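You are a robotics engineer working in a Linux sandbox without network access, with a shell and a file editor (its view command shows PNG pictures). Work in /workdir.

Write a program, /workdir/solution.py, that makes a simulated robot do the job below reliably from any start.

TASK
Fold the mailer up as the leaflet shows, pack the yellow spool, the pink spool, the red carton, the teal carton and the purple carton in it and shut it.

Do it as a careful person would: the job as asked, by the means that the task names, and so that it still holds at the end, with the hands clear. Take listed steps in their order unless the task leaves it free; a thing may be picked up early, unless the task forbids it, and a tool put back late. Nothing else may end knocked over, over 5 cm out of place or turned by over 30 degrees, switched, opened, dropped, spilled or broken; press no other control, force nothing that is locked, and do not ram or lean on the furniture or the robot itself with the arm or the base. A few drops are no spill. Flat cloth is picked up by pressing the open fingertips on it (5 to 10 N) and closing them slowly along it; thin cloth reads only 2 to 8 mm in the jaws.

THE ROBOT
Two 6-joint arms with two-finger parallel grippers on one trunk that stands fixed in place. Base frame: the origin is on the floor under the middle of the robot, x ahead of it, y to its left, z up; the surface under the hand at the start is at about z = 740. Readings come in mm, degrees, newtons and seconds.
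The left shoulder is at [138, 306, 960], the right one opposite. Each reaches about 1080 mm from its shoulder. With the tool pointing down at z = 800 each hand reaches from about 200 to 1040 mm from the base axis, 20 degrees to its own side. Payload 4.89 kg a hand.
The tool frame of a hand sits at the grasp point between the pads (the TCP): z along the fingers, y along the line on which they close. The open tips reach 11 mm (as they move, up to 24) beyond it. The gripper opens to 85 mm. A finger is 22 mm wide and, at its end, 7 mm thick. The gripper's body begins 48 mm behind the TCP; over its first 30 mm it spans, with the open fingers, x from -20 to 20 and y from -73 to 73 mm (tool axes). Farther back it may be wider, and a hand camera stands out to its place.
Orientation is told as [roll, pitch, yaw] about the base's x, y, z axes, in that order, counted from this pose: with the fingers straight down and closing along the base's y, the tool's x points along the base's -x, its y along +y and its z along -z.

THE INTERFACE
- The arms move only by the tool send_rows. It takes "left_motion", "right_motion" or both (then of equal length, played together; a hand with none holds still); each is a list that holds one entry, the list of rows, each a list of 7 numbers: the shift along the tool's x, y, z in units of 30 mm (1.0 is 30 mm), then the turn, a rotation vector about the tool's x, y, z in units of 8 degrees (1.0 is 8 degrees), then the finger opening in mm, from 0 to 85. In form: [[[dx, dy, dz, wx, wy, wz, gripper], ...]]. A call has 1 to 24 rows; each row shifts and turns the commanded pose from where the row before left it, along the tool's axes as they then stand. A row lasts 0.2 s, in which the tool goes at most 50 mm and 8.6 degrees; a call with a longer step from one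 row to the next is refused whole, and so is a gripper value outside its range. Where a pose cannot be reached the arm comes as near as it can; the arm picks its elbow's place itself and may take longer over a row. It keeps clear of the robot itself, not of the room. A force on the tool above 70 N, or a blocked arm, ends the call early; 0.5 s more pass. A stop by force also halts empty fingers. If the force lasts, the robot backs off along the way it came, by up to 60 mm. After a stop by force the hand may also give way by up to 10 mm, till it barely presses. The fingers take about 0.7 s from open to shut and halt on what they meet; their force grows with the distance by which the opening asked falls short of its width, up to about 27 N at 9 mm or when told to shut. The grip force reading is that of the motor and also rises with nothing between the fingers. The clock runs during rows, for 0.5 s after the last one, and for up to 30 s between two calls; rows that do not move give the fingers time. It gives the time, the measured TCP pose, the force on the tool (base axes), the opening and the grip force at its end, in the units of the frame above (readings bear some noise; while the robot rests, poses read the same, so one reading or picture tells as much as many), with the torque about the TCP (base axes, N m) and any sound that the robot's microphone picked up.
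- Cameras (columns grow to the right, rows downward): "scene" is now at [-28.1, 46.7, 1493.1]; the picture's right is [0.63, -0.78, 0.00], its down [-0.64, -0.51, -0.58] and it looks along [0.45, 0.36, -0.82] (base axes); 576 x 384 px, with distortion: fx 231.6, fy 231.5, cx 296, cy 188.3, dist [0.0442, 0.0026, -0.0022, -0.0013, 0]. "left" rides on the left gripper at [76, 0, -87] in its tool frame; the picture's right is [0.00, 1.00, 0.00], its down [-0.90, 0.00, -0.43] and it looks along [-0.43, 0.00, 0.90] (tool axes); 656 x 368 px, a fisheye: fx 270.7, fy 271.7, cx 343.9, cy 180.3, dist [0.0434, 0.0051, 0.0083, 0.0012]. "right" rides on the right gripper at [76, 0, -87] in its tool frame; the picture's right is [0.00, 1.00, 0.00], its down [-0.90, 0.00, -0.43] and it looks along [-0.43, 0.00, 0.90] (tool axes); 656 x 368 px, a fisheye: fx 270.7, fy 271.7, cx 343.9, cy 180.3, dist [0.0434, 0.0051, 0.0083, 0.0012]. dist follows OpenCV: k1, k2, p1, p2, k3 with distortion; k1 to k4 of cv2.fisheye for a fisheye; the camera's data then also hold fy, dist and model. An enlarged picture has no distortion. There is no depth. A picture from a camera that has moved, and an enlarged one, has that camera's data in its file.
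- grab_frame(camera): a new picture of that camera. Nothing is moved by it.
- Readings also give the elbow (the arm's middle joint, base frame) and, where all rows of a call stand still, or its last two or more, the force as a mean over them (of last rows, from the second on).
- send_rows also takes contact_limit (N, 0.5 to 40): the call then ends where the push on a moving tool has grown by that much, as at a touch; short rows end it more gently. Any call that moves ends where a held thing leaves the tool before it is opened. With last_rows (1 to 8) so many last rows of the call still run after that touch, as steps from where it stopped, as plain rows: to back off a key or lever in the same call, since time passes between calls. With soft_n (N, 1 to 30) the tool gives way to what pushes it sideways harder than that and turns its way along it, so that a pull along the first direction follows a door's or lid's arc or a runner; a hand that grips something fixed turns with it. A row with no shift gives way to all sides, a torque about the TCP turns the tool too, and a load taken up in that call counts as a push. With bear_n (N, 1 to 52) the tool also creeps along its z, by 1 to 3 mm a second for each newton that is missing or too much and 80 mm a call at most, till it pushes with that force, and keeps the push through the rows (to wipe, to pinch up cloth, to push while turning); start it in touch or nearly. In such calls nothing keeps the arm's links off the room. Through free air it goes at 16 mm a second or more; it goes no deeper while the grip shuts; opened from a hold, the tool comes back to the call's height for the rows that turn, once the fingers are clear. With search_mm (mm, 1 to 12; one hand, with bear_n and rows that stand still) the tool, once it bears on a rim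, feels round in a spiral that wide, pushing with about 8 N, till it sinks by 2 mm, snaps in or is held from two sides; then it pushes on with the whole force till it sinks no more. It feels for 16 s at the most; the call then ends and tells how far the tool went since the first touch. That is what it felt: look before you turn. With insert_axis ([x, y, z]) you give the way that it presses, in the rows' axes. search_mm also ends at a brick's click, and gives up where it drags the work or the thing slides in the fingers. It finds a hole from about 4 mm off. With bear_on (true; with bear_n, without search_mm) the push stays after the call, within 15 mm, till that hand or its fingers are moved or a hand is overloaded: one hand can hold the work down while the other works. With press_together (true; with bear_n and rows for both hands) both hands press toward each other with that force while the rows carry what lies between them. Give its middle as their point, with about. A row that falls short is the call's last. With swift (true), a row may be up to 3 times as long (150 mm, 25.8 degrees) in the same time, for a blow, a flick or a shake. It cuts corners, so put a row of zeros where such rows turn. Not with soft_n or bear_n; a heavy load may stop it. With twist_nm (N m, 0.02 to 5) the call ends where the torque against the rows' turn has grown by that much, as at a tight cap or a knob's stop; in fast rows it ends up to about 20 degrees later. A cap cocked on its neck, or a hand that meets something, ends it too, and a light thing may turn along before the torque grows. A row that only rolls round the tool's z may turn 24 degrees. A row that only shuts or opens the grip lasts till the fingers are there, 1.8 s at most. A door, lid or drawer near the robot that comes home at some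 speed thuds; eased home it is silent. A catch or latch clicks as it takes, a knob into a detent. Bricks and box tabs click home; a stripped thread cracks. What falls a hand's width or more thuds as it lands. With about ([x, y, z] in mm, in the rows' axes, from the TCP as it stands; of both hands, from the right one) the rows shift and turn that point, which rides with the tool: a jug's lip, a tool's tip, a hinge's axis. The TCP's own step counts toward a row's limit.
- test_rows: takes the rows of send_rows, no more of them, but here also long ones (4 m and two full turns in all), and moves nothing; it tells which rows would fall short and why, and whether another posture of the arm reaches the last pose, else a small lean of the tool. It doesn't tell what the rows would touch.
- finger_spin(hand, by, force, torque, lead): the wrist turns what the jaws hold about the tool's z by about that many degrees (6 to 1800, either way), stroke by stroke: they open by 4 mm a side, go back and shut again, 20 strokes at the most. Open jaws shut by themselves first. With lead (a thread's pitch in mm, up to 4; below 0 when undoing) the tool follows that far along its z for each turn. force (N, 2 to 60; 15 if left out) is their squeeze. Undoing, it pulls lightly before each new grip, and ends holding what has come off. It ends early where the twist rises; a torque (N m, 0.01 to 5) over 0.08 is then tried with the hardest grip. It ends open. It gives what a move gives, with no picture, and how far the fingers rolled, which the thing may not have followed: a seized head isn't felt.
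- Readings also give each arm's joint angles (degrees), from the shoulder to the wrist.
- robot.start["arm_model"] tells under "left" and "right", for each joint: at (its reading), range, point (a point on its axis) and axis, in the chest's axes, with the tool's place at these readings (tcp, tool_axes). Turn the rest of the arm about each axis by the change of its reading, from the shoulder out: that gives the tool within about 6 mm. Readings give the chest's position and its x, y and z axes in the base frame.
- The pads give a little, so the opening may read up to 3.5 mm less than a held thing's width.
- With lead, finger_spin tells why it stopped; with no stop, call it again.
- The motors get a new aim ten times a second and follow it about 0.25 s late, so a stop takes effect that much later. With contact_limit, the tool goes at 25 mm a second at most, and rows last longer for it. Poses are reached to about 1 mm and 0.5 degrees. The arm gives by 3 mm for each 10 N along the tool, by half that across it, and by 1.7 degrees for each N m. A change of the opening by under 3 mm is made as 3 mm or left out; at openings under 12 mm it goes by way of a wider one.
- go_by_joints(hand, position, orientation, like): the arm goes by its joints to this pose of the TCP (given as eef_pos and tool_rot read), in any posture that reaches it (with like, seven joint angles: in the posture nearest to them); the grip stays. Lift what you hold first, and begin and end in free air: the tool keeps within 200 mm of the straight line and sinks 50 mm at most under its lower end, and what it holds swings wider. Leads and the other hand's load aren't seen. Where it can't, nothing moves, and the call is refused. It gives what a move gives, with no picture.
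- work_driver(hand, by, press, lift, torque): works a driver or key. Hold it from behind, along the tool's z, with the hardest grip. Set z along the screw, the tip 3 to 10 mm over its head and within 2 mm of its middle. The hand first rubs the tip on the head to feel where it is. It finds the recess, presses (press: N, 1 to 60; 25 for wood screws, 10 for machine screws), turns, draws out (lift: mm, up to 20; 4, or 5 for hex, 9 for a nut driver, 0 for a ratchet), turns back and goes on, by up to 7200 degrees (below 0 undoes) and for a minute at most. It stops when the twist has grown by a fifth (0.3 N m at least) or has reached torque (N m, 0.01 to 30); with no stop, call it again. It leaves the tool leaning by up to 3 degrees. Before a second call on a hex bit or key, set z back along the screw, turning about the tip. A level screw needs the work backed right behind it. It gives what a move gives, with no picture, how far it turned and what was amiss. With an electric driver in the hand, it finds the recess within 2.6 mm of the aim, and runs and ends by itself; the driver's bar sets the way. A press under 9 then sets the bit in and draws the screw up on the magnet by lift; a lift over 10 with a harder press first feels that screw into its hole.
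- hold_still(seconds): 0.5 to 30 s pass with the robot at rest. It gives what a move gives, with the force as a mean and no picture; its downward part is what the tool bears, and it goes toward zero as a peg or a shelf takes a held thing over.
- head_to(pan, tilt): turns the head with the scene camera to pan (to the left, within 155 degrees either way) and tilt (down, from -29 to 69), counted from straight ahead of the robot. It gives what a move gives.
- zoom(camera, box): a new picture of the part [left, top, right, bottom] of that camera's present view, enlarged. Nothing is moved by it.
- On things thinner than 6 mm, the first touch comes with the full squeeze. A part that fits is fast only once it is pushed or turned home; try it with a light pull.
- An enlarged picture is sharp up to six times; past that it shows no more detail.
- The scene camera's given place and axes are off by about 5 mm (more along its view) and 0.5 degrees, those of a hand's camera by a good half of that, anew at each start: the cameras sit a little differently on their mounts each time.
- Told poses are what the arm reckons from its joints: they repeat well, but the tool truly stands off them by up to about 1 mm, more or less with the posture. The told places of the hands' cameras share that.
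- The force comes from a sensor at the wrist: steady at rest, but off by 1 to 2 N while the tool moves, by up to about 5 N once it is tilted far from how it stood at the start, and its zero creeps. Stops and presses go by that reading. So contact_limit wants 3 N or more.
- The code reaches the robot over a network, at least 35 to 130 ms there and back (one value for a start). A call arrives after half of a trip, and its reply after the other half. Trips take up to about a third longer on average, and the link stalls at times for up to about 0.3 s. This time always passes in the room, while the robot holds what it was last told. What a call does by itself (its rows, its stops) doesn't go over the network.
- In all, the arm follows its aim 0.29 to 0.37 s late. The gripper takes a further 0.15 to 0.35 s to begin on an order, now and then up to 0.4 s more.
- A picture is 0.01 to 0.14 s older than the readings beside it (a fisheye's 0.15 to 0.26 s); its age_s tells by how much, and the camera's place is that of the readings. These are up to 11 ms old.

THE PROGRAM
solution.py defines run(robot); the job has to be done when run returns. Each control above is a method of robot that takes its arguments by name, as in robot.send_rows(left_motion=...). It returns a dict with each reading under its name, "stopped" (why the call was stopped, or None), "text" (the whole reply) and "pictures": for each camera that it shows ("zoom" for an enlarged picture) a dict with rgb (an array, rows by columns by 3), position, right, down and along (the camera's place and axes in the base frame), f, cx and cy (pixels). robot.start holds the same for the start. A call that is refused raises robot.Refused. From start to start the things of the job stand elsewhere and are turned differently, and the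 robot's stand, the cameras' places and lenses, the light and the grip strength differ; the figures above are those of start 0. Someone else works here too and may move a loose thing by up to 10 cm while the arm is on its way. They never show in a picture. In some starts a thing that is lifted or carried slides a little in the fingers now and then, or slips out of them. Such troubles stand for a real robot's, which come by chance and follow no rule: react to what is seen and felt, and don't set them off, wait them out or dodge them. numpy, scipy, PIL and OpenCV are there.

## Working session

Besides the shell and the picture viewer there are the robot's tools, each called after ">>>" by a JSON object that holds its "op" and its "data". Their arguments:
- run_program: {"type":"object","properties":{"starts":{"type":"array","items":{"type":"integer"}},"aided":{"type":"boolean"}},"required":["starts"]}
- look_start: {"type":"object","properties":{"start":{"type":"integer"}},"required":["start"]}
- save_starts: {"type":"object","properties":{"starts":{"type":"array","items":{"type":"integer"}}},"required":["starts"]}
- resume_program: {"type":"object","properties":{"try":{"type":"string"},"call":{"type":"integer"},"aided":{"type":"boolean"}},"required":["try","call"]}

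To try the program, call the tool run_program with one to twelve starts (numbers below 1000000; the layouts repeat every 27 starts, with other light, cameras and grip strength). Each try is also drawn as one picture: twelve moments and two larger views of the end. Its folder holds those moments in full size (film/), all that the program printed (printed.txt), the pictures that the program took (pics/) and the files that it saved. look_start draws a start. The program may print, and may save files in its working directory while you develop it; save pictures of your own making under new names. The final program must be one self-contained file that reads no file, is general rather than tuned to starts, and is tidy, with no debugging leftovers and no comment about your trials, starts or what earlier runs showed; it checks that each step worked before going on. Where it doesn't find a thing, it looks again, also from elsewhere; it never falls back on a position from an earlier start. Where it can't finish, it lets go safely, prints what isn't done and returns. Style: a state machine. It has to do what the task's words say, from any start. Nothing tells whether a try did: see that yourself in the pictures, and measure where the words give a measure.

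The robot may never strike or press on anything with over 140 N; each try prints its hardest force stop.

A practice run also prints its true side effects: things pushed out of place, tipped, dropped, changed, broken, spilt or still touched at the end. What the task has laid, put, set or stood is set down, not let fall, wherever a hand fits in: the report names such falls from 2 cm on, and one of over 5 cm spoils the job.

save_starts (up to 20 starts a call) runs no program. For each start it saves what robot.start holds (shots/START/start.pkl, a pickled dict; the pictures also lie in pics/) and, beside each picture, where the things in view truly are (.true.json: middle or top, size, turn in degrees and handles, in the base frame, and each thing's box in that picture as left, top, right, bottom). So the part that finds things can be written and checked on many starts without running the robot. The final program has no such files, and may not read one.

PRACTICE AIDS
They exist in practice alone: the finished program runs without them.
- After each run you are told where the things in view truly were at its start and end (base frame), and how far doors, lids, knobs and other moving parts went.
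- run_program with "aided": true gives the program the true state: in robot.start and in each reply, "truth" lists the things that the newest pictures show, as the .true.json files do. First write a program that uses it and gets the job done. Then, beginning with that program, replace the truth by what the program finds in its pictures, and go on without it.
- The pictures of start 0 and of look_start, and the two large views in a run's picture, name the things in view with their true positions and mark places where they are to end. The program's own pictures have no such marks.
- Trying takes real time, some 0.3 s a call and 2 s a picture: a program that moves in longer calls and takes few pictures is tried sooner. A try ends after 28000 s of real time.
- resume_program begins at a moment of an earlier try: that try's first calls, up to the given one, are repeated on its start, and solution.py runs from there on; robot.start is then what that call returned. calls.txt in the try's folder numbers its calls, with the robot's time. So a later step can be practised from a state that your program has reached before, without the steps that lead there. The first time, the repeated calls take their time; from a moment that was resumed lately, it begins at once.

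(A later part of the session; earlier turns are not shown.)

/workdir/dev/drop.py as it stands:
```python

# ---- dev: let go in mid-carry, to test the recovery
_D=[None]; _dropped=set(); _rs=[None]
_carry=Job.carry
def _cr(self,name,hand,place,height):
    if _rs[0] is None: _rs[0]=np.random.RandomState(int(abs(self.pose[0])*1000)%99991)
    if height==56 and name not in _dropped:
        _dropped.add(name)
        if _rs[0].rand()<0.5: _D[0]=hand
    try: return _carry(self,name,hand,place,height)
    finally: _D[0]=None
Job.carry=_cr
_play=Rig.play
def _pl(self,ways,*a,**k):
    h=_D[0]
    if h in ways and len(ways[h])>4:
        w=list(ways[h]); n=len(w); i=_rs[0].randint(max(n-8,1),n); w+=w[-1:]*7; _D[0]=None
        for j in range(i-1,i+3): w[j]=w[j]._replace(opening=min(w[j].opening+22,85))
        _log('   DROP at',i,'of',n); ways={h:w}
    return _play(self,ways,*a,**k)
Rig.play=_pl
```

```bash
cd /workdir && cat src/i_job.py
```

```text
# ---------------------------------------------------------------- the job

SLOTS = {  # in the order of packing: the place in the box, the way the jaws close and the width between them
    "purple carton": ((0, 46), 90, 32),
    "red carton": ((0, 7), 0, 52),
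    "teal carton": ((0, -33.5), 0, 52),
    "yellow spool": ((-59, 1), 90, 50),
    "pink spool": ((59, 1), 90, 50),
}
SIDE_OF = {1: "right", -1: "left"}
LOCKED = {"front wall": 90, "wall top": 92, "inner wall": 87, "left side": 90, "right side": 90,
          "left front ear": 90, "right front ear": 90}
ROLLED = [{"front wall": wall, "wall top": top, "inner wall": inner}
          for wall, top, inner in ((0, 5, 12), (0, 15, 32), (25, 15, 30), (50, 25, 65), (50, 45, 70))]
SHUT = {"back wall": 89, "lid": 90, "flap": 88, "left back ear": 90, "right back ear": 90}
AJAR = [{"back wall": wall, "lid": lid, "flap": flap}
        for wall, lid, flap in ((87, 77, 90), (82, 66, 55), (78, 56, 50), (72, 47, 50), (65, 38, 50), (55, 25, 50))]


def moved(pose, before):
    return np.linalg.norm((pose - before) * (1, 1, 3))


class State(enum.Enum):
    SURVEY = "find the mailer and the things"
    ARRANGE = "make room to work"
    SIDES = "fold up the sides"
    EARS = "fold in the ears"
    FRONT = "roll over the front wall and lock its tabs"
    WINGS = "crease the wings"
    FLAP = "crease the flap"
    BACK = "fold up the back wall"
    PACK = "pack the things"
    SHUT = "shut the lid"
    DONE = "done"


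class Job:
    """The state machine. Each state's method does one piece of work, checks it and returns the next state."""

    def __init__(self, robot):
        self.rig = Rig(robot)
        self.pose, self.angles, self.items, self.packed = None, {}, {}, {}
        self.places, self.calibrated_at, self.held = None, None, None
        self.outcomes, self.strays, self.tries = [], set(), collections.Counter()
        self.handlers = {State.SURVEY: self.survey, State.ARRANGE: self.arrange, State.SIDES: self.fold_side,
                         State.EARS: self.fold_ears, State.FRONT: self.fold_front, State.WINGS: self.crease_wing,
                         State.FLAP: self.crease_flap, State.BACK: self.fold_back, State.PACK: self.pack_item,
                         State.SHUT: self.shut_lid}

    def run(self, state=State.SURVEY):
        failures = collections.Counter()
        while state is not State.DONE:
            try:
                state = self.handlers[state]()
            except Failed as trouble:
                print(f"Trouble trying to {state.value}: {trouble}.")
                failures[state] += 1
                self.let_go()
                if failures[state] > 4:
                    print("Not done: " + ", ".join(left.value for left in self.remaining()) + ".")
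                    break
                state = State.SURVEY if self.places is None else State.ARRANGE
        self.withdraw()

    # ---- what is known

    def unfolded(self, part, least):
        """The mirrors that bring a panel which is not yet folded to the right hand."""
        return [mirror for mirror, side in SIDE_OF.items() if self.angles.get(f"{side} {part}", 0) < least]

    def remaining(self):
        angle = self.angles.get
        pending = {State.SIDES: self.unfolded("side", 75),
                   State.EARS: self.unfolded("front ear", 70) + self.unfolded("back ear", 70),
                   State.FRONT: angle("front wall", 0) < 80,
                   State.WINGS: self.unfolded("wing", 80), State.FLAP: angle("flap", 0) < 35,
                   State.BACK: angle("back wall", 0) < 25, State.PACK: len(self.packed) < len(SLOTS),
                   State.SHUT: angle("lid", 0) < 85}
        return [state for state, waiting in pending.items() if waiting]

    def next_state(self):
        return (self.remaining() + [State.DONE])[0]

    def parts_left(self):
        users = {"sides": {State.SIDES, State.EARS, State.WINGS}, "front": {State.FRONT},
                 "flap": {State.FLAP}, "back": {State.BACK}, "lid": {State.SHUT}}
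        return [part for part, states in users.items() if states & set(self.remaining())]

    def loose_items(self):
        return {name: pose for name, pose in self.items.items() if name not in self.packed}

    def things(self, without=None):
        """Points on the mailer and on the things that lie about."""
        points = [Frame(self.pose).point(card_points(self.angles))]
        for name, pose in self.items.items():
            if name != without:
                points += [(*pose[:2], BENCH_Z + ITEM_HEIGHT) + item_outline(name, pose[2]) * size for size in (1, 0.5)]
        return cKDTree(np.concatenate(points))

    # ---- getting about

    def travel(self, **goals):
        self.rig.travel(goals, self.things())

    def park(self, *hands):
        away = {hand: self.rig.parked[hand] for hand in hands
                if np.linalg.norm(self.rig.aim[hand].tip - self.rig.parked[hand].tip) > 10}
        if away:
            self.travel(**away)

    def let_go(self):
        """Puts back a thing that is held, opens the fingers and takes both hands up and off the work."""
        if self.held:
            self.put_back()
        for hand in HANDS:
            width = self.rig.width(hand)
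            aim = self.rig.aim[hand] = self.rig.measured(hand, min(width + 22, 85) if width > 1 else 0)
            rise = max(BENCH_Z + HOVER + 20 - aim.tip[2], 10)
            with contextlib.suppress(Failed):
                self.rig.play({hand: [aim] * 6 + [raised(aim, rise)]}, step=20, insist=2)

    def withdraw(self):
        if self.rig.parked:
            with contextlib.suppress(Failed):
                self.park(*HANDS)

    def hands(self, mirror):
        frame = Frame(self.pose, mirror)
        return Hand(self.rig, frame.left, frame), Hand(self.rig, frame.right, frame)

    def approach(self, mirror, left, right):
        """Brings both hands to stops over the mailer, makes sure where it lies and returns them."""
        for _ in range(3):
            before = self.pose
            hands = self.hands(mirror)
            self.travel(**{hand.name: hand.way((*stop, 0)[:3])[hand.name][0] for hand, stop in zip(hands, (left, right))})
            self.locate()
            if moved(self.pose, before) < 12:
                return self.hands(mirror)
            if work_ease(self.rig.room, self.pose[None], self.parts_left())[0] < 2:
                break
        raise Failed("the mailer has been moved")

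    def take_hold(self, mirror, spot, axes, force, against, ready):
        """The left hand holds the card down at a spot while the right one gets ready. Returns both."""
        holder, _ = self.approach(mirror, (vec(*spot, HOVER), axes), ready)
        hold(holder, spot, axes, force, against)
        before = self.pose
        self.locate()
        if moved(self.pose, before) > 8:
            raise Failed("the mailer has been moved")
        return self.hands(mirror)

    # ---- looking

    def mailer_views(self):
        middle = Frame(self.pose).point(MIDDLE)
        near = [hand for hand in HANDS if np.linalg.norm(self.rig.aim[hand].tip - middle) < 400]
        return [self.rig.zoom(np.concatenate(outlines(self.pose, self.angles)))] + [self.rig.look(hand) for hand in near]

    def locate(self, shapes=None):
        """Finds the mailer's pose anew, taking it to have one of these shapes. Returns the pictures."""
        shapes = shapes or [self.angles]
        for attempt in range(3):
            views = self.mailer_views()
            for angles in by_likeness(views, self.pose, shapes):
                pose, _, share = fit_mailer(views, self.pose, angles, loose=list(angles),
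                                            reaches=(12, 6) if self.calibrated_at is None else (10, 4, 2))
                if share > 0.55:
                    self.pose, self.angles = pose, angles
                    return views
            if attempt and not self.held:
                self.park(*HANDS)
            scene, yaws = self.rig.look("scene"), self.pose[2] + np.arange(-45, 46, 5)
            guess, share = max((search_mailer(scene, angles, self.pose, yaws) for angles in shapes), key=second)
            if share > 0.35:
                self.pose = guess
        raise Failed("the mailer is not to be seen")

    def expect(self, *outcomes):
        """Names the ways in which the creases may stand after the next piece of work, the wanted one first."""
        self.outcomes = [{**self.angles, **outcome} for outcome in outcomes]

    def reconsider(self):
        """Finds the mailer's pose, and which of the expected shapes it has."""
        views = self.locate(self.outcomes)
        if self.outcomes:
            if len(views) == 1:
                views += self.look_over(Frame(self.pose).origin)
            self.angles, self.outcomes = by_likeness(views, self.pose, self.outcomes)[0], []

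    def confirm(self):
        """Checks in pictures that the creases stand as wanted."""
        wanted = self.outcomes[0]
        self.reconsider()
        if self.angles is not wanted:
            raise Failed("the card has sprung back")

    def calibrate(self):
        """Learns how the cameras sit on their mounts from pictures of the flat blank. Returns the pictures."""
        for _ in range(3):
            self.park(*HANDS)
            self.locate()
            before, views = self.pose, []
            for hand in HANDS:
                for pose in self.rig.viewpoints(hand, Frame(self.pose).point(MIDDLE), 2, self.things()):
                    self.travel(**{hand: pose})
                    views.append(self.rig.look(hand))
                self.park(hand)
            views += self.locate()[:1]
            if np.linalg.norm(self.pose - before) < 4:
                self.pose, _, share = fit_mailer(views, self.pose, {}, cameras=list(self.rig.errors), reaches=(20, 10, 4, 2))
                if share > 0.6:
                    self.calibrated_at = self.pose
                    return views
        raise Failed("the pictures of the blank do not agree")

    def spot_item(self, name, views, least=0.54):
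        """The pose of a thing in the picture that shows it best, or None."""
        allowed = (self.rig.room.inset(MAP) > -10) & (np.linalg.norm(MAP - Frame(self.pose).point(MIDDLE), axis=-1) < 640)
        pose, score = max((find_item(view, name, allowed) for view in views), key=second)
        return pose if score > least else None

    def look_over(self, target, count=1, slanting=False):
        """Pictures of a place from the nearer hand."""
        hand, views = min(HANDS, key=lambda hand: np.linalg.norm(shoulder(hand) - target)), []
        for viewpoint in self.rig.viewpoints(hand, target, count, self.things(), slanting):
            self.park(OTHER[hand])
            self.travel(**{hand: viewpoint})
            views.append(self.rig.look(hand))
        self.learn(views)
        return views

    def learn(self, views):
        self.rig.room.learn(views, outlines(self.pose, self.angles) + [footprint(*item) for item in self.items.items()])

    def search_item(self, name, least=0.54):
        """Looks for a thing again, first from where the hands are, then from over the bench."""
        pose = self.spot_item(name, [self.rig.look(camera) for camera in self.rig.errors], least)
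        room = self.rig.room
        middle = room.bench.local(Frame(self.pose).point(MIDDLE))
        targets = [room.bench.point((middle[0] + x, y, 0)) for x, y in ((0, 250), (-300, 180), (280, 180), (-300, 400), (280, 400))]
        if name in self.items:
            targets.insert(0, vec(*self.items[name][:2], BENCH_Z))
        for target in targets:
            if pose is None:
                pose = self.spot_item(name, self.look_over(target) + [self.rig.look("scene")], least)
        if pose is None:
            raise Failed(f"the {name} is not to be seen")
        self.items[name] = pose

    # ---- handling the things

    def grip_option(self, hand, middle, axes, width, things):
        """A grip round a point: its ease, the hand, the pose with open jaws and the width between them."""
        opening, lean = min(width + 22, 85), np.linalg.norm(lean_and_camera(axes)[0])
        tip = middle + axes[:, 2] * (TIP[2] - tip_depth(width) + 6 - 0.1 * lean)
        ease, balls = self.rig.ease_alone(hand, tip + np.outer((8, 45, HOVER), Z), np.tile(axes, (3, 1, 1)), opening)
        detour = abs(solve_arm(hand, tip, axes)[0][5]) / 60 + np.linalg.norm(tip - shoulder(hand)) / 200 + lean / 3
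        return min(ease.min(), hand_gap(balls, things).min() + 10, 25) - detour + 5, hand, Pose(tip, axes, opening), width

    def best_grip(self, name, hands, widths, leans=(0,)):
        """The easiest way to grip a thing that lies flat."""
        pose, things = self.items[name], self.things(without=name)
        middle = vec(*pose[:2], BENCH_Z + THICK * self.in_box(pose, 20) + 8)
        return max((self.grip_option(hand, middle, tool(pose[2] + turn, lean, pose[2] + turn), width, things)
                    for hand, width, lean, turn in itertools.product(hands, widths, leans, range(0, 360, 15))
                    if "spool" in name or (turn + 90 * (width == ITEMS[name][0])) % 180 == 0), key=first)

    def fallen_grip(self, name, middle, axes):
        """The best grip on a thing that stands or leans: merit, hand, pose, width, and the lean that lays it down."""
        things, options = self.things(without=name), []
        closings = [(axes[:, 0], ITEMS[name][0]), (axes[:, 1], ITEMS[name][1])]
        if "spool" in name:
            closings = [(axes @ heading(angle), ITEMS[name][0]) for angle in range(0, 180, 20)]
        for (line, width), hand, sign, lean in itertools.product(
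                closings + [(axes[:, 2], ITEM_HEIGHT)], HANDS, (1, -1), (0, -20, 20)):
            if abs(line[2]) < 0.55:
                down = spin(line, lean) @ (line * line[2] - Z) / math.sqrt(1 - line[2] ** 2)
                turn = np.stack([np.cross(sign * line, down), sign * line, down], 1)
                levelling = (azimuth(-(axes[:, 2] @ turn)[[2, 0]]) + 102) % 180 - 102
                final = 0 if width == ITEM_HEIGHT else np.clip(levelling, -50, 25)
                tilt_left = 100 if width == ITEM_HEIGHT else abs(levelling - final)
                ease, *grip = self.grip_option(hand, middle + Z * 2, turn, width, things)
                options.append((min(ease, 8) - tilt_left / 8 - 15 * abs(line[2]) - 4 * (width > 70), *grip, final))
        return max(options, key=first, default=[-math.inf] * 5)

    def pick(self, name, hands, widths, leans=(0,)):
        """Grips a thing that lies flat and lifts it a little. Returns the hand and its pose at the grip."""
        for _ in range(4):
            ease, hand, grip, width = self.best_grip(name, hands, widths, leans)
            if ease < -6:
                break
            self.park(OTHER[hand])
            self.travel(**{hand: raised(grip, HOVER)})
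            grip = self.centred(name, hand, grip, 20)
< truncated lines 300-352 >
...self.rig.aim[hand].tip[2] > place.tip[2] + slack:
            raise Failed(f"something is in the way of the {name}")
        there = self.rig.aim[hand]._replace(opening=squeeze + 12)
        self.rig.play({hand: [there]}, pause=4, insist=1)
        self.held, self.items[name] = None, vec(*(place.tip - place.axes[:, 2] * 4)[:2], yaw)
        self.rig.play({hand: [there._replace(tip=vec(*there.tip[:2], BENCH_Z + HOVER + 5))]}, step=25, pause=2)

    def put_back(self):
        """Returns a thing that is still held to where it lay, or notes where it was lost."""
        name, hand, grip = self.held
        with contextlib.suppress(Failed):
            if self.holding():
                self.carry(name, hand, grip, 12)
                self.set_down(name, hand, grip, self.items[name][2])
        if self.held:
            here = self.rig.aim[hand]
            if self.holding():
                with contextlib.suppress(Failed):
                    self.rig.play({hand: [here._replace(tip=vec(*here.tip[:2], grip.tip[2]))]}, step=5, contact_limit=6)
            self.held, self.strays = None, self.strays | {name}
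            self.items[name] = vec(*here.tip[:2], self.items[name][2])

    def in_box(self, pose, slack=0):
        x, y, _ = Frame(self.pose).local((*pose[:2], 0))
        return abs(x) < 70 + slack and -42 - slack < y < 52 + slack

    def free_place(self, name, hand, grip, route):
        """The nearest free place off the blank's route where an upright hand can reach a thing.

        Returns the cost of going there, the hand's pose and the thing's new turn.
        """
        room, known = self.rig.room, self.items[name]
        spots = MAP[::4, ::4][(room.inset(MAP[::4, ::4]) > 50) & (room.low[::4, ::4] > 70)]
        others = np.array([pose[:2] for other, pose in self.items.items() if other != name])
        space = np.minimum(item_room(route, spots) - ITEMS[name][0] / 2 - 25, cKDTree(others).query(spots[:, :2])[0] - 100)
        middle, options = vec(*known[:2], BENCH_Z), []
        for turn in range(-90, 91, 45):
            axes = spin(Z, turn) @ grip.axes
            ease = np.min([self.rig.ease_alone(hand, spots + Z * rise, np.tile(held, (len(spots), 1, 1)), 85)[0]
                           for rise, held in ((10, axes), (HOVER, axes), (HOVER, tool(azimuth(axes[:, 0]))))], 0)
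            cost = (np.linalg.norm(spots - middle, axis=1) / 25 + abs(turn) / 30 + np.maximum(25 - ease, 0)
                    + np.maximum(-space, 0) + 5 * np.maximum(-np.minimum(space + 12, ease), 0))
            spot = spots[cost.argmin()]
            options.append((cost.min(), Pose(spot + spin(Z, turn) @ (grip.tip - middle), axes, grip.opening), known[2] + turn))
        return min(options, key=first)

    def put_aside(self, name, route):
        """Moves a thing to a free place, with the hand that does it more easily."""
        length, width, _ = ITEMS[name]
        widths, leans = [size for size in {length, width} if size < 60], (0, -20, 20)

        def cost(hand):
            ease, _, grip, _ = self.best_grip(name, [hand], widths, leans)
            return self.free_place(name, hand, grip, route)[0] - ease + 20 * max(-ease, 0)

        hand, grip = self.pick(name, [min(HANDS, key=cost)], widths, leans)
        _, place, yaw = self.free_place(name, hand, grip, route)
        self.carry(name, hand, place, 12)
        self.set_down(name, hand, place, yaw)

    def lay_flat(self, name):
        """Looks at how a thing has fallen and returns whether it lies flat. If not, lays it on a free place."""
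        near = self.items[name]
        views = self.look_over(vec(*near[:2], BENCH_Z + ITEM_HEIGHT), 3, slanting=True)
        middle, axes = fit_fallen(views, name, near, self.in_box(near, 20))
        self.items[name] = vec(*middle[:2], azimuth(axes[:, 0]))
        if abs(axes[2, 2]) > cos(12) and middle[2] < BENCH_Z + 18:
            return True
        merit, hand, grip, width, lean = self.fallen_grip(name, middle, axes)
        if merit < -25:
            raise Failed(f"the hands have no room at the {name}")
        camera = azimuth(grip.axes[:, 1]) + 90
        self.items[name][2] = camera + 90 * (width == ITEMS[name][0])
        laid = self.grip_option(hand, vec(*middle[:2], BENCH_Z + 9), tool(camera, lean, camera), width, self.things())[2]
        _, place, yaw = self.free_place(name, hand, laid._replace(opening=width), self.pose[None])
        self.park(OTHER[hand])
        self.travel(**{hand: raised(grip, HOVER)})
        if not self.take(name, hand, grip, width, 45):
            raise Failed(f"the {name} cannot be gripped")
        self.rig.play({hand: [raised(self.rig.aim[hand], 50)]}, step=20)
        self.carry(name, hand, place, 45)
        self.set_down(name, hand, place, yaw, slack=45)
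        return False

    def slide(self, route):
        """Presses fingertips on the card and slides it along the first part of a route."""
        def lies_flat(name):
            return name is None or (not self.angles.get(name) and lies_flat(PANELS[name][0]))

        part, fingers = plan_push(self.rig.room, route, [name for name in PUSH_SPOTS if lies_flat(name)])
        self.park(*(set(HANDS) - set(fingers)))

        def poses(pose, height):
            return {hand: Pose(Frame(pose).point(spot + Z * height), Frame(pose).tool(axes), 0)
                    for hand, (spot, axes) in fingers.items()}

        self.travel(**poses(self.pose, HOVER))
        self.locate()
        if moved(self.pose, part[0]) > 12:
            return
        self.rig.play({hand: [pose] for hand, pose in poses(self.pose, 12).items()}, pause=2)
        self.locate()
        if moved(self.pose, part[0]) > 15:
            return
        self.rig.play({hand: [pose] for hand, pose in poses(self.pose, -0.5).items()}, step=2.5, pause=1, insist=1)
        track = [poses(pose + (self.pose - part[0]), -0.5) for pose in part]
        self.rig.play({hand: [stop[hand] for stop in track] for hand in fingers}, step=14, pause=1, insist=3)
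        self.pose = part[-1]
        self.rig.play({hand: [poses(self.pose, rise)[hand] for rise in (10, HOVER + 30)] for hand in fingers}, pause=2)
        self.locate()

    # ---- the states

    def survey(self):
        rig = self.rig
        views = [rig.look(camera) for camera in rig.errors]
        pan, tilt = rig.readings["head pan, tilt"]
        for turn in (-35, 35, 0):
            self.pose, share = search_mailer(views[0], {}, (600, 0), range(-180, 180, 5))
            if share > 0.45:
                break
            views[0] = rig.turn_head(pan + turn, tilt)
        else:
            raise Failed("the blank is not to be seen")
        rig.room = Room(*find_bench(views[0], self.pose))
        self.items = {}
        self.learn([rig.balanced(view) for view in views])
        rig.find_parking(self.pose)
        fresh = self.calibrate() + [rig.look(camera) for camera in rig.errors]
        rig.room = Room(*find_bench(views[0], self.pose))
        self.learn(views + fresh)
        self.items = {name: pose for name in ITEMS if (pose := self.spot_item(name, fresh)) is not None}
        for name in ITEMS:
            if name not in self.items:
                self.search_item(name)
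            self.learn([])
            if on_map(rig.room.tall, self.items[name]) < 170:
                self.look_over(vec(*self.items[name][:2], BENCH_Z))
        self.places = work_places(rig.room)
        return State.ARRANGE

    def arrange(self):
        self.reconsider()
        self.tries["arranging"] += 1
        if self.tries["arranging"] > 40:
            raise Failed("it comes to no end")
        for name in sorted(self.strays):
            self.search_item(name, 0.4)
            if not self.lay_flat(name):
                return State.ARRANGE
            self.strays.remove(name)
        route = plan_slide(self.rig.room, self.places, self.pose, self.loose_items(), self.parts_left())
        blocking = in_the_way(route, self.loose_items())
        if blocking:
            self.put_aside(blocking[0], route)
        elif len(route) > 1:
            self.slide(route)
        else:
            self.rig.find_parking(self.pose)
            if not self.angles and np.linalg.norm((self.pose - self.calibrated_at)[:2]) > 40:
                self.calibrate()
            return self.next_state()
        return State.ARRANGE

    def raise_panel(self, mirror, name, outcomes, holding, crease, out, length, top):
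        """One hand holds the card down while the other lifts a panel by its edge and folds it over."""
        axes = UPRIGHT if out[0] else SIDEWAYS
        holder, worker = self.take_hold(mirror, *holding, 35, out, (crease + out * (length + 15) + Z * HOVER, axes))
        self.expect(*outcomes)
        if self.angles.get(name, 0) < 15:
            lift_edge(worker, crease, out, length, axes, force=10 if out[0] else 12, top=42)
        fold_panel(worker, crease, out, length, axes, top, seconds=4 if top > 90 else 1)
        holder.rise(HOVER + 20)
        self.confirm()
        return self.next_state()

    def fold_side(self):
        mirror = self.unfolded("side", 75)[0]
        side, front, back = (f"{SIDE_OF[mirror]} {part}" for part in ("side", "front ear", "back ear"))
        outcomes = [{side: angle, front: ear, back: ear} for angle, ear in ((90, -35), (0, 0), (25, 0), (50, 0))]
        return self.raise_panel(mirror, side, outcomes, ((-45, 0), HOLD_BESIDE), X * SIDE_X, X, SIDE_LEN, 165)

    def fold_ears(self):
        mirror = min(self.unfolded("front ear", 70) + self.unfolded("back ear", 70))
        side, front, back = (f"{SIDE_OF[mirror]} {part}" for part in ("side", "front ear", "back ear"))
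        holder, worker = self.take_hold(mirror, (-45, 0), HOLD_BESIDE, 22, 0, (vec(145, -95, HOVER), UPRIGHT))
        self.expect(*({side: 88, front: a, back: b} for a in (82, 10, -35) for b in (94, 10, -35)))
        for ear, end, top in ((front, -1, 150), (back, 1, 170)):
            if self.angles[ear] < 70:
                fold_ear(worker, end, -62, top)
        stand_side(worker)
        holder.rise(HOVER + 20)
        before = self.pose
        self.confirm()
        if moved(self.pose, before) > 8:
            self.angles = {**self.angles, front: 10, back: 10}
            raise Failed("the mailer has moved under the hands")
        return self.next_state()

    def fold_front(self):
        holder, worker = self.take_hold(better_mirror(self.rig.room, self.pose, "front"), (10, 20), HOLD_BEHIND, 38, -Y,
                                        (vec(25, -186, HOVER), SIDEWAYS))
        self.expect(LOCKED, *ROLLED)
        wall = self.angles.get("front wall", 0)
        if self.angles.get("inner wall", 0) < 20:
            lift_edge(worker, vec(25, -125, 0), -Y, 47, SIDEWAYS, force=14, top=58)
        if wall < 35:
            roll_front(worker)
        else:
            stand_front(worker)
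        self.rig.heard = ""
        pinch_front(holder, worker)
        press_tabs(worker, holder)
        self.confirm()
        return self.next_state()

    def crease_wing(self):
        mirror = self.unfolded("wing", 80)[0]
        wing = f"{SIDE_OF[mirror]} wing"
        return self.raise_panel(mirror, wing, [{wing: angle} for angle in (92, 0, 25, 50)], ((-40, 200), HOLD_BESIDE),
                                vec(WING_X, 200, 0), X, WING_LEN, 165)

    def crease_flap(self):
        mirror = better_mirror(self.rig.room, self.pose, "flap")
        return self.raise_panel(mirror, "flap", [{"flap": angle} for angle in (48, 0, 18)], ((0, 160), HOLD_BEFORE),
                                Y * FLAP_Y, Y, FLAP_LEN, 88)

    def fold_back(self):
        holder, worker = self.approach(better_mirror(self.rig.room, self.pose, "back"),
                                       (vec(-94, -70, HOVER + 10), HOLD_CORNER), (vec(40, FLAP_Y, HOVER), SIDEWAYS, 72))
        hold_corner(holder)
        self.expect(*({"back wall": wall, "lid": lid} for wall, lid in ((39, 2), (0, 0), (12, 2), (0, 35))))
        swing_back_wall(worker)
        holder.rise(HOVER + 20)
        self.confirm()
        return self.next_state()

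    def pack_item(self):
        name = next(name for name in SLOTS if name not in self.packed)
        (x, y), closing, width = SLOTS[name]
        if "carton" in name and self.packed:
            y += np.clip(self.packed[list(self.packed)[-1]][1], -4, 0)
        if self.best_grip(name, HANDS, [width])[0] < 0:
            self.put_aside(name, self.pose[None])
        hand, _ = self.pick(name, HANDS, [width])

        def place(camera):
            frame = Frame(self.pose)
            return Pose(frame.point((x, y, THICK + 2 + tip_depth(width) - TIP[2])), frame.tool(tool(camera)), width)

        def merit(camera):
            tip, axes, _ = place(camera)
            wrists = [solve_arm(hand, *pose[:2])[0][5] for pose in (place(camera), self.rig.aim[hand])]
            return (min(self.rig.ease_alone(hand, tip + Z * 30, axes, width)[0], 15)
                    - abs(wrists[0] - wrists[1]) / 60 - 5 * (wrap(camera) == 90))

        camera = max((closing - 90, closing + 90), key=merit)
        for _ in range(3):
            before = self.pose
            self.carry(name, hand, place(camera), 56)
            self.locate()
            if moved(self.pose, before) < 12:
                break
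        self.set_down(name, hand, place(camera), self.pose[2])
        self.items[name], score = fit_item(self.rig.look(hand), name, self.items[name], THICK)
        error = Frame(self.pose).local((*self.items[name][:2], 0))[:2] - SLOTS[name][0]
        self.tries[name] += 1
        if score < 0.35 or (abs(error - (0, y - SLOTS[name][0][1])) > vec(5, 3) + 2 * self.tries[name]).any():
            self.strays.add(name)
            raise Failed(f"the {name} is not in its place")
        self.packed[name] = error
        if len(self.packed) == len(SLOTS):
            self.check_contents()
        return self.next_state()

    def check_contents(self):
        """Looks into the box from above; whatever is not there has to be packed anew."""
        views = self.look_over(Frame(self.pose).origin) + self.locate()
        for name in SLOTS:
            fits = [fit_item(view, name, self.items[name], THICK) for view in views]
            if not any(score > 0.3 and self.in_box(pose) for pose, score in fits):
                del self.packed[name]
                self.strays.add(name)
                raise Failed(f"the {name} is not in the box")

    def shut_lid(self):
        tucker, pusher = self.approach(better_mirror(self.rig.room, self.pose, "lid"),
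                                       (vec(-94, -70, HOVER + 10), HOLD_CORNER), (vec(-20, 265, 170), BACKWARD))
        self.expect(SHUT, {}, *AJAR)
        swing_lid(tucker, pusher)
        self.tries["lid"] += 1
        tuck_flap(tucker, pusher, min(1.5 + 2 * self.tries["lid"], 7))
        self.rig.wait(4)
        self.confirm()
        return self.next_state()


def run(robot):
    Job(robot).run()
```

```bash
cd /workdir && sed -n 296,356p src/i_job.py; dev/build dev/log.py dev/drop.py
```

```text
                break
            self.park(OTHER[hand])
            self.travel(**{hand: raised(grip, HOVER)})
            grip = self.centred(name, hand, grip, 20)
            if grip:
                self.rig.play({hand: [raised(grip, 50), raised(grip, 24)]}, step=25, pause=2)
                grip = self.centred(name, hand, grip, 8)
            if grip and self.take(name, hand, grip, width, 24):
                return self.held[1:]
        self.strays.add(name)
        raise Failed(f"the {name} cannot be gripped")

    def take(self, name, hand, grip, width, height):
        """Lowers the open jaws from a height round a thing, grips it and lifts it a little. Returns whether it is held."""
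        self.rig.play({hand: [raised(grip, height)]})
        if self.rig.play({hand: [grip]}, step=5, contact_limit=8) and self.rig.aim[hand].tip[2] > grip.tip[2] + 4:
            return False
        self.rig.play({hand: [grip._replace(opening=width - 5)]}, pause=5)
        if not width - 4.2 < self.rig.width(hand) < width + 3:
            self.rig.play({hand: [grip]}, pause=4, insist=1)
            return False
        self.held = name, hand, grip._replace(opening=width)
        self.rig.play({hand: [Pose(grip.tip + Z * 12, grip.axes, width - 5)]}, step=12)
        return True

    def centred(self, name, hand, grip, tolerance):
        """The grip, corrected by a picture from the hand; None if the thing lies elsewhere."""
        known = self.items[name]
        pose, score = fit_item(self.rig.look(hand), name, known, THICK * self.in_box(known, 20))
        if score < 0.4:
            self.travel(**{hand: raised(grip, HOVER + 50)})
            self.search_item(name)
            return None
        shift, turn = vec(*(pose - known)[:2], 0), wrap(2 * (pose[2] - known[2])) / 2 * ("carton" in name)
        self.items[name] = pose
        if max(np.linalg.norm(shift), abs(turn)) < tolerance:
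            return Pose(grip.tip + shift, spin(Z, turn) @ grip.axes, grip.opening)

    def holding(self):
        _, hand, grip = self.held
        return self.rig.width(hand) > grip.opening - 4.2

    def carry(self, name, hand, place, height):
        """Brings the held thing to a height over a place, keeping it as low as the way allows."""
        goal = Pose(place.tip + Z * height, place.axes, self.held[2].opening - 5)
        self.rig.travel({hand: goal}, self.things(without=name), loaded=True)
        if not self.holding():
            raise Failed(f"the {name} has slipped out")

    def set_down(self, name, hand, place, yaw, slack=12):
        """Lowers the held thing till it stands, opens and rises."""
        squeeze = self.held[2].opening - 5
        self.rig.play({hand: [Pose(vec(*place.tip[:2], self.rig.aim[hand].tip[2]), place.axes, squeeze)]}, step=15)
        self.rig.play({hand: [Pose(place.tip - Z * 0.5, place.axes, squeeze)]}, step=5, contact_limit=6)
        if not self.holding():
            raise Failed(f"the {name} has slipped out")
        if self.rig.aim[hand].tip[2] > place.tip[2] + slack:
            raise Failed(f"something is in the way of the {name}")
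        there = self.rig.aim[hand]._replace(opening=squeeze + 12)
        self.rig.play({hand: [there]}, pause=4, insist=1)
        self.held, self.items[name] = None, vec(*(place.tip - place.axes[:, 2] * 4)[:2], yaw)
2182 solution.py
23:49:07
```

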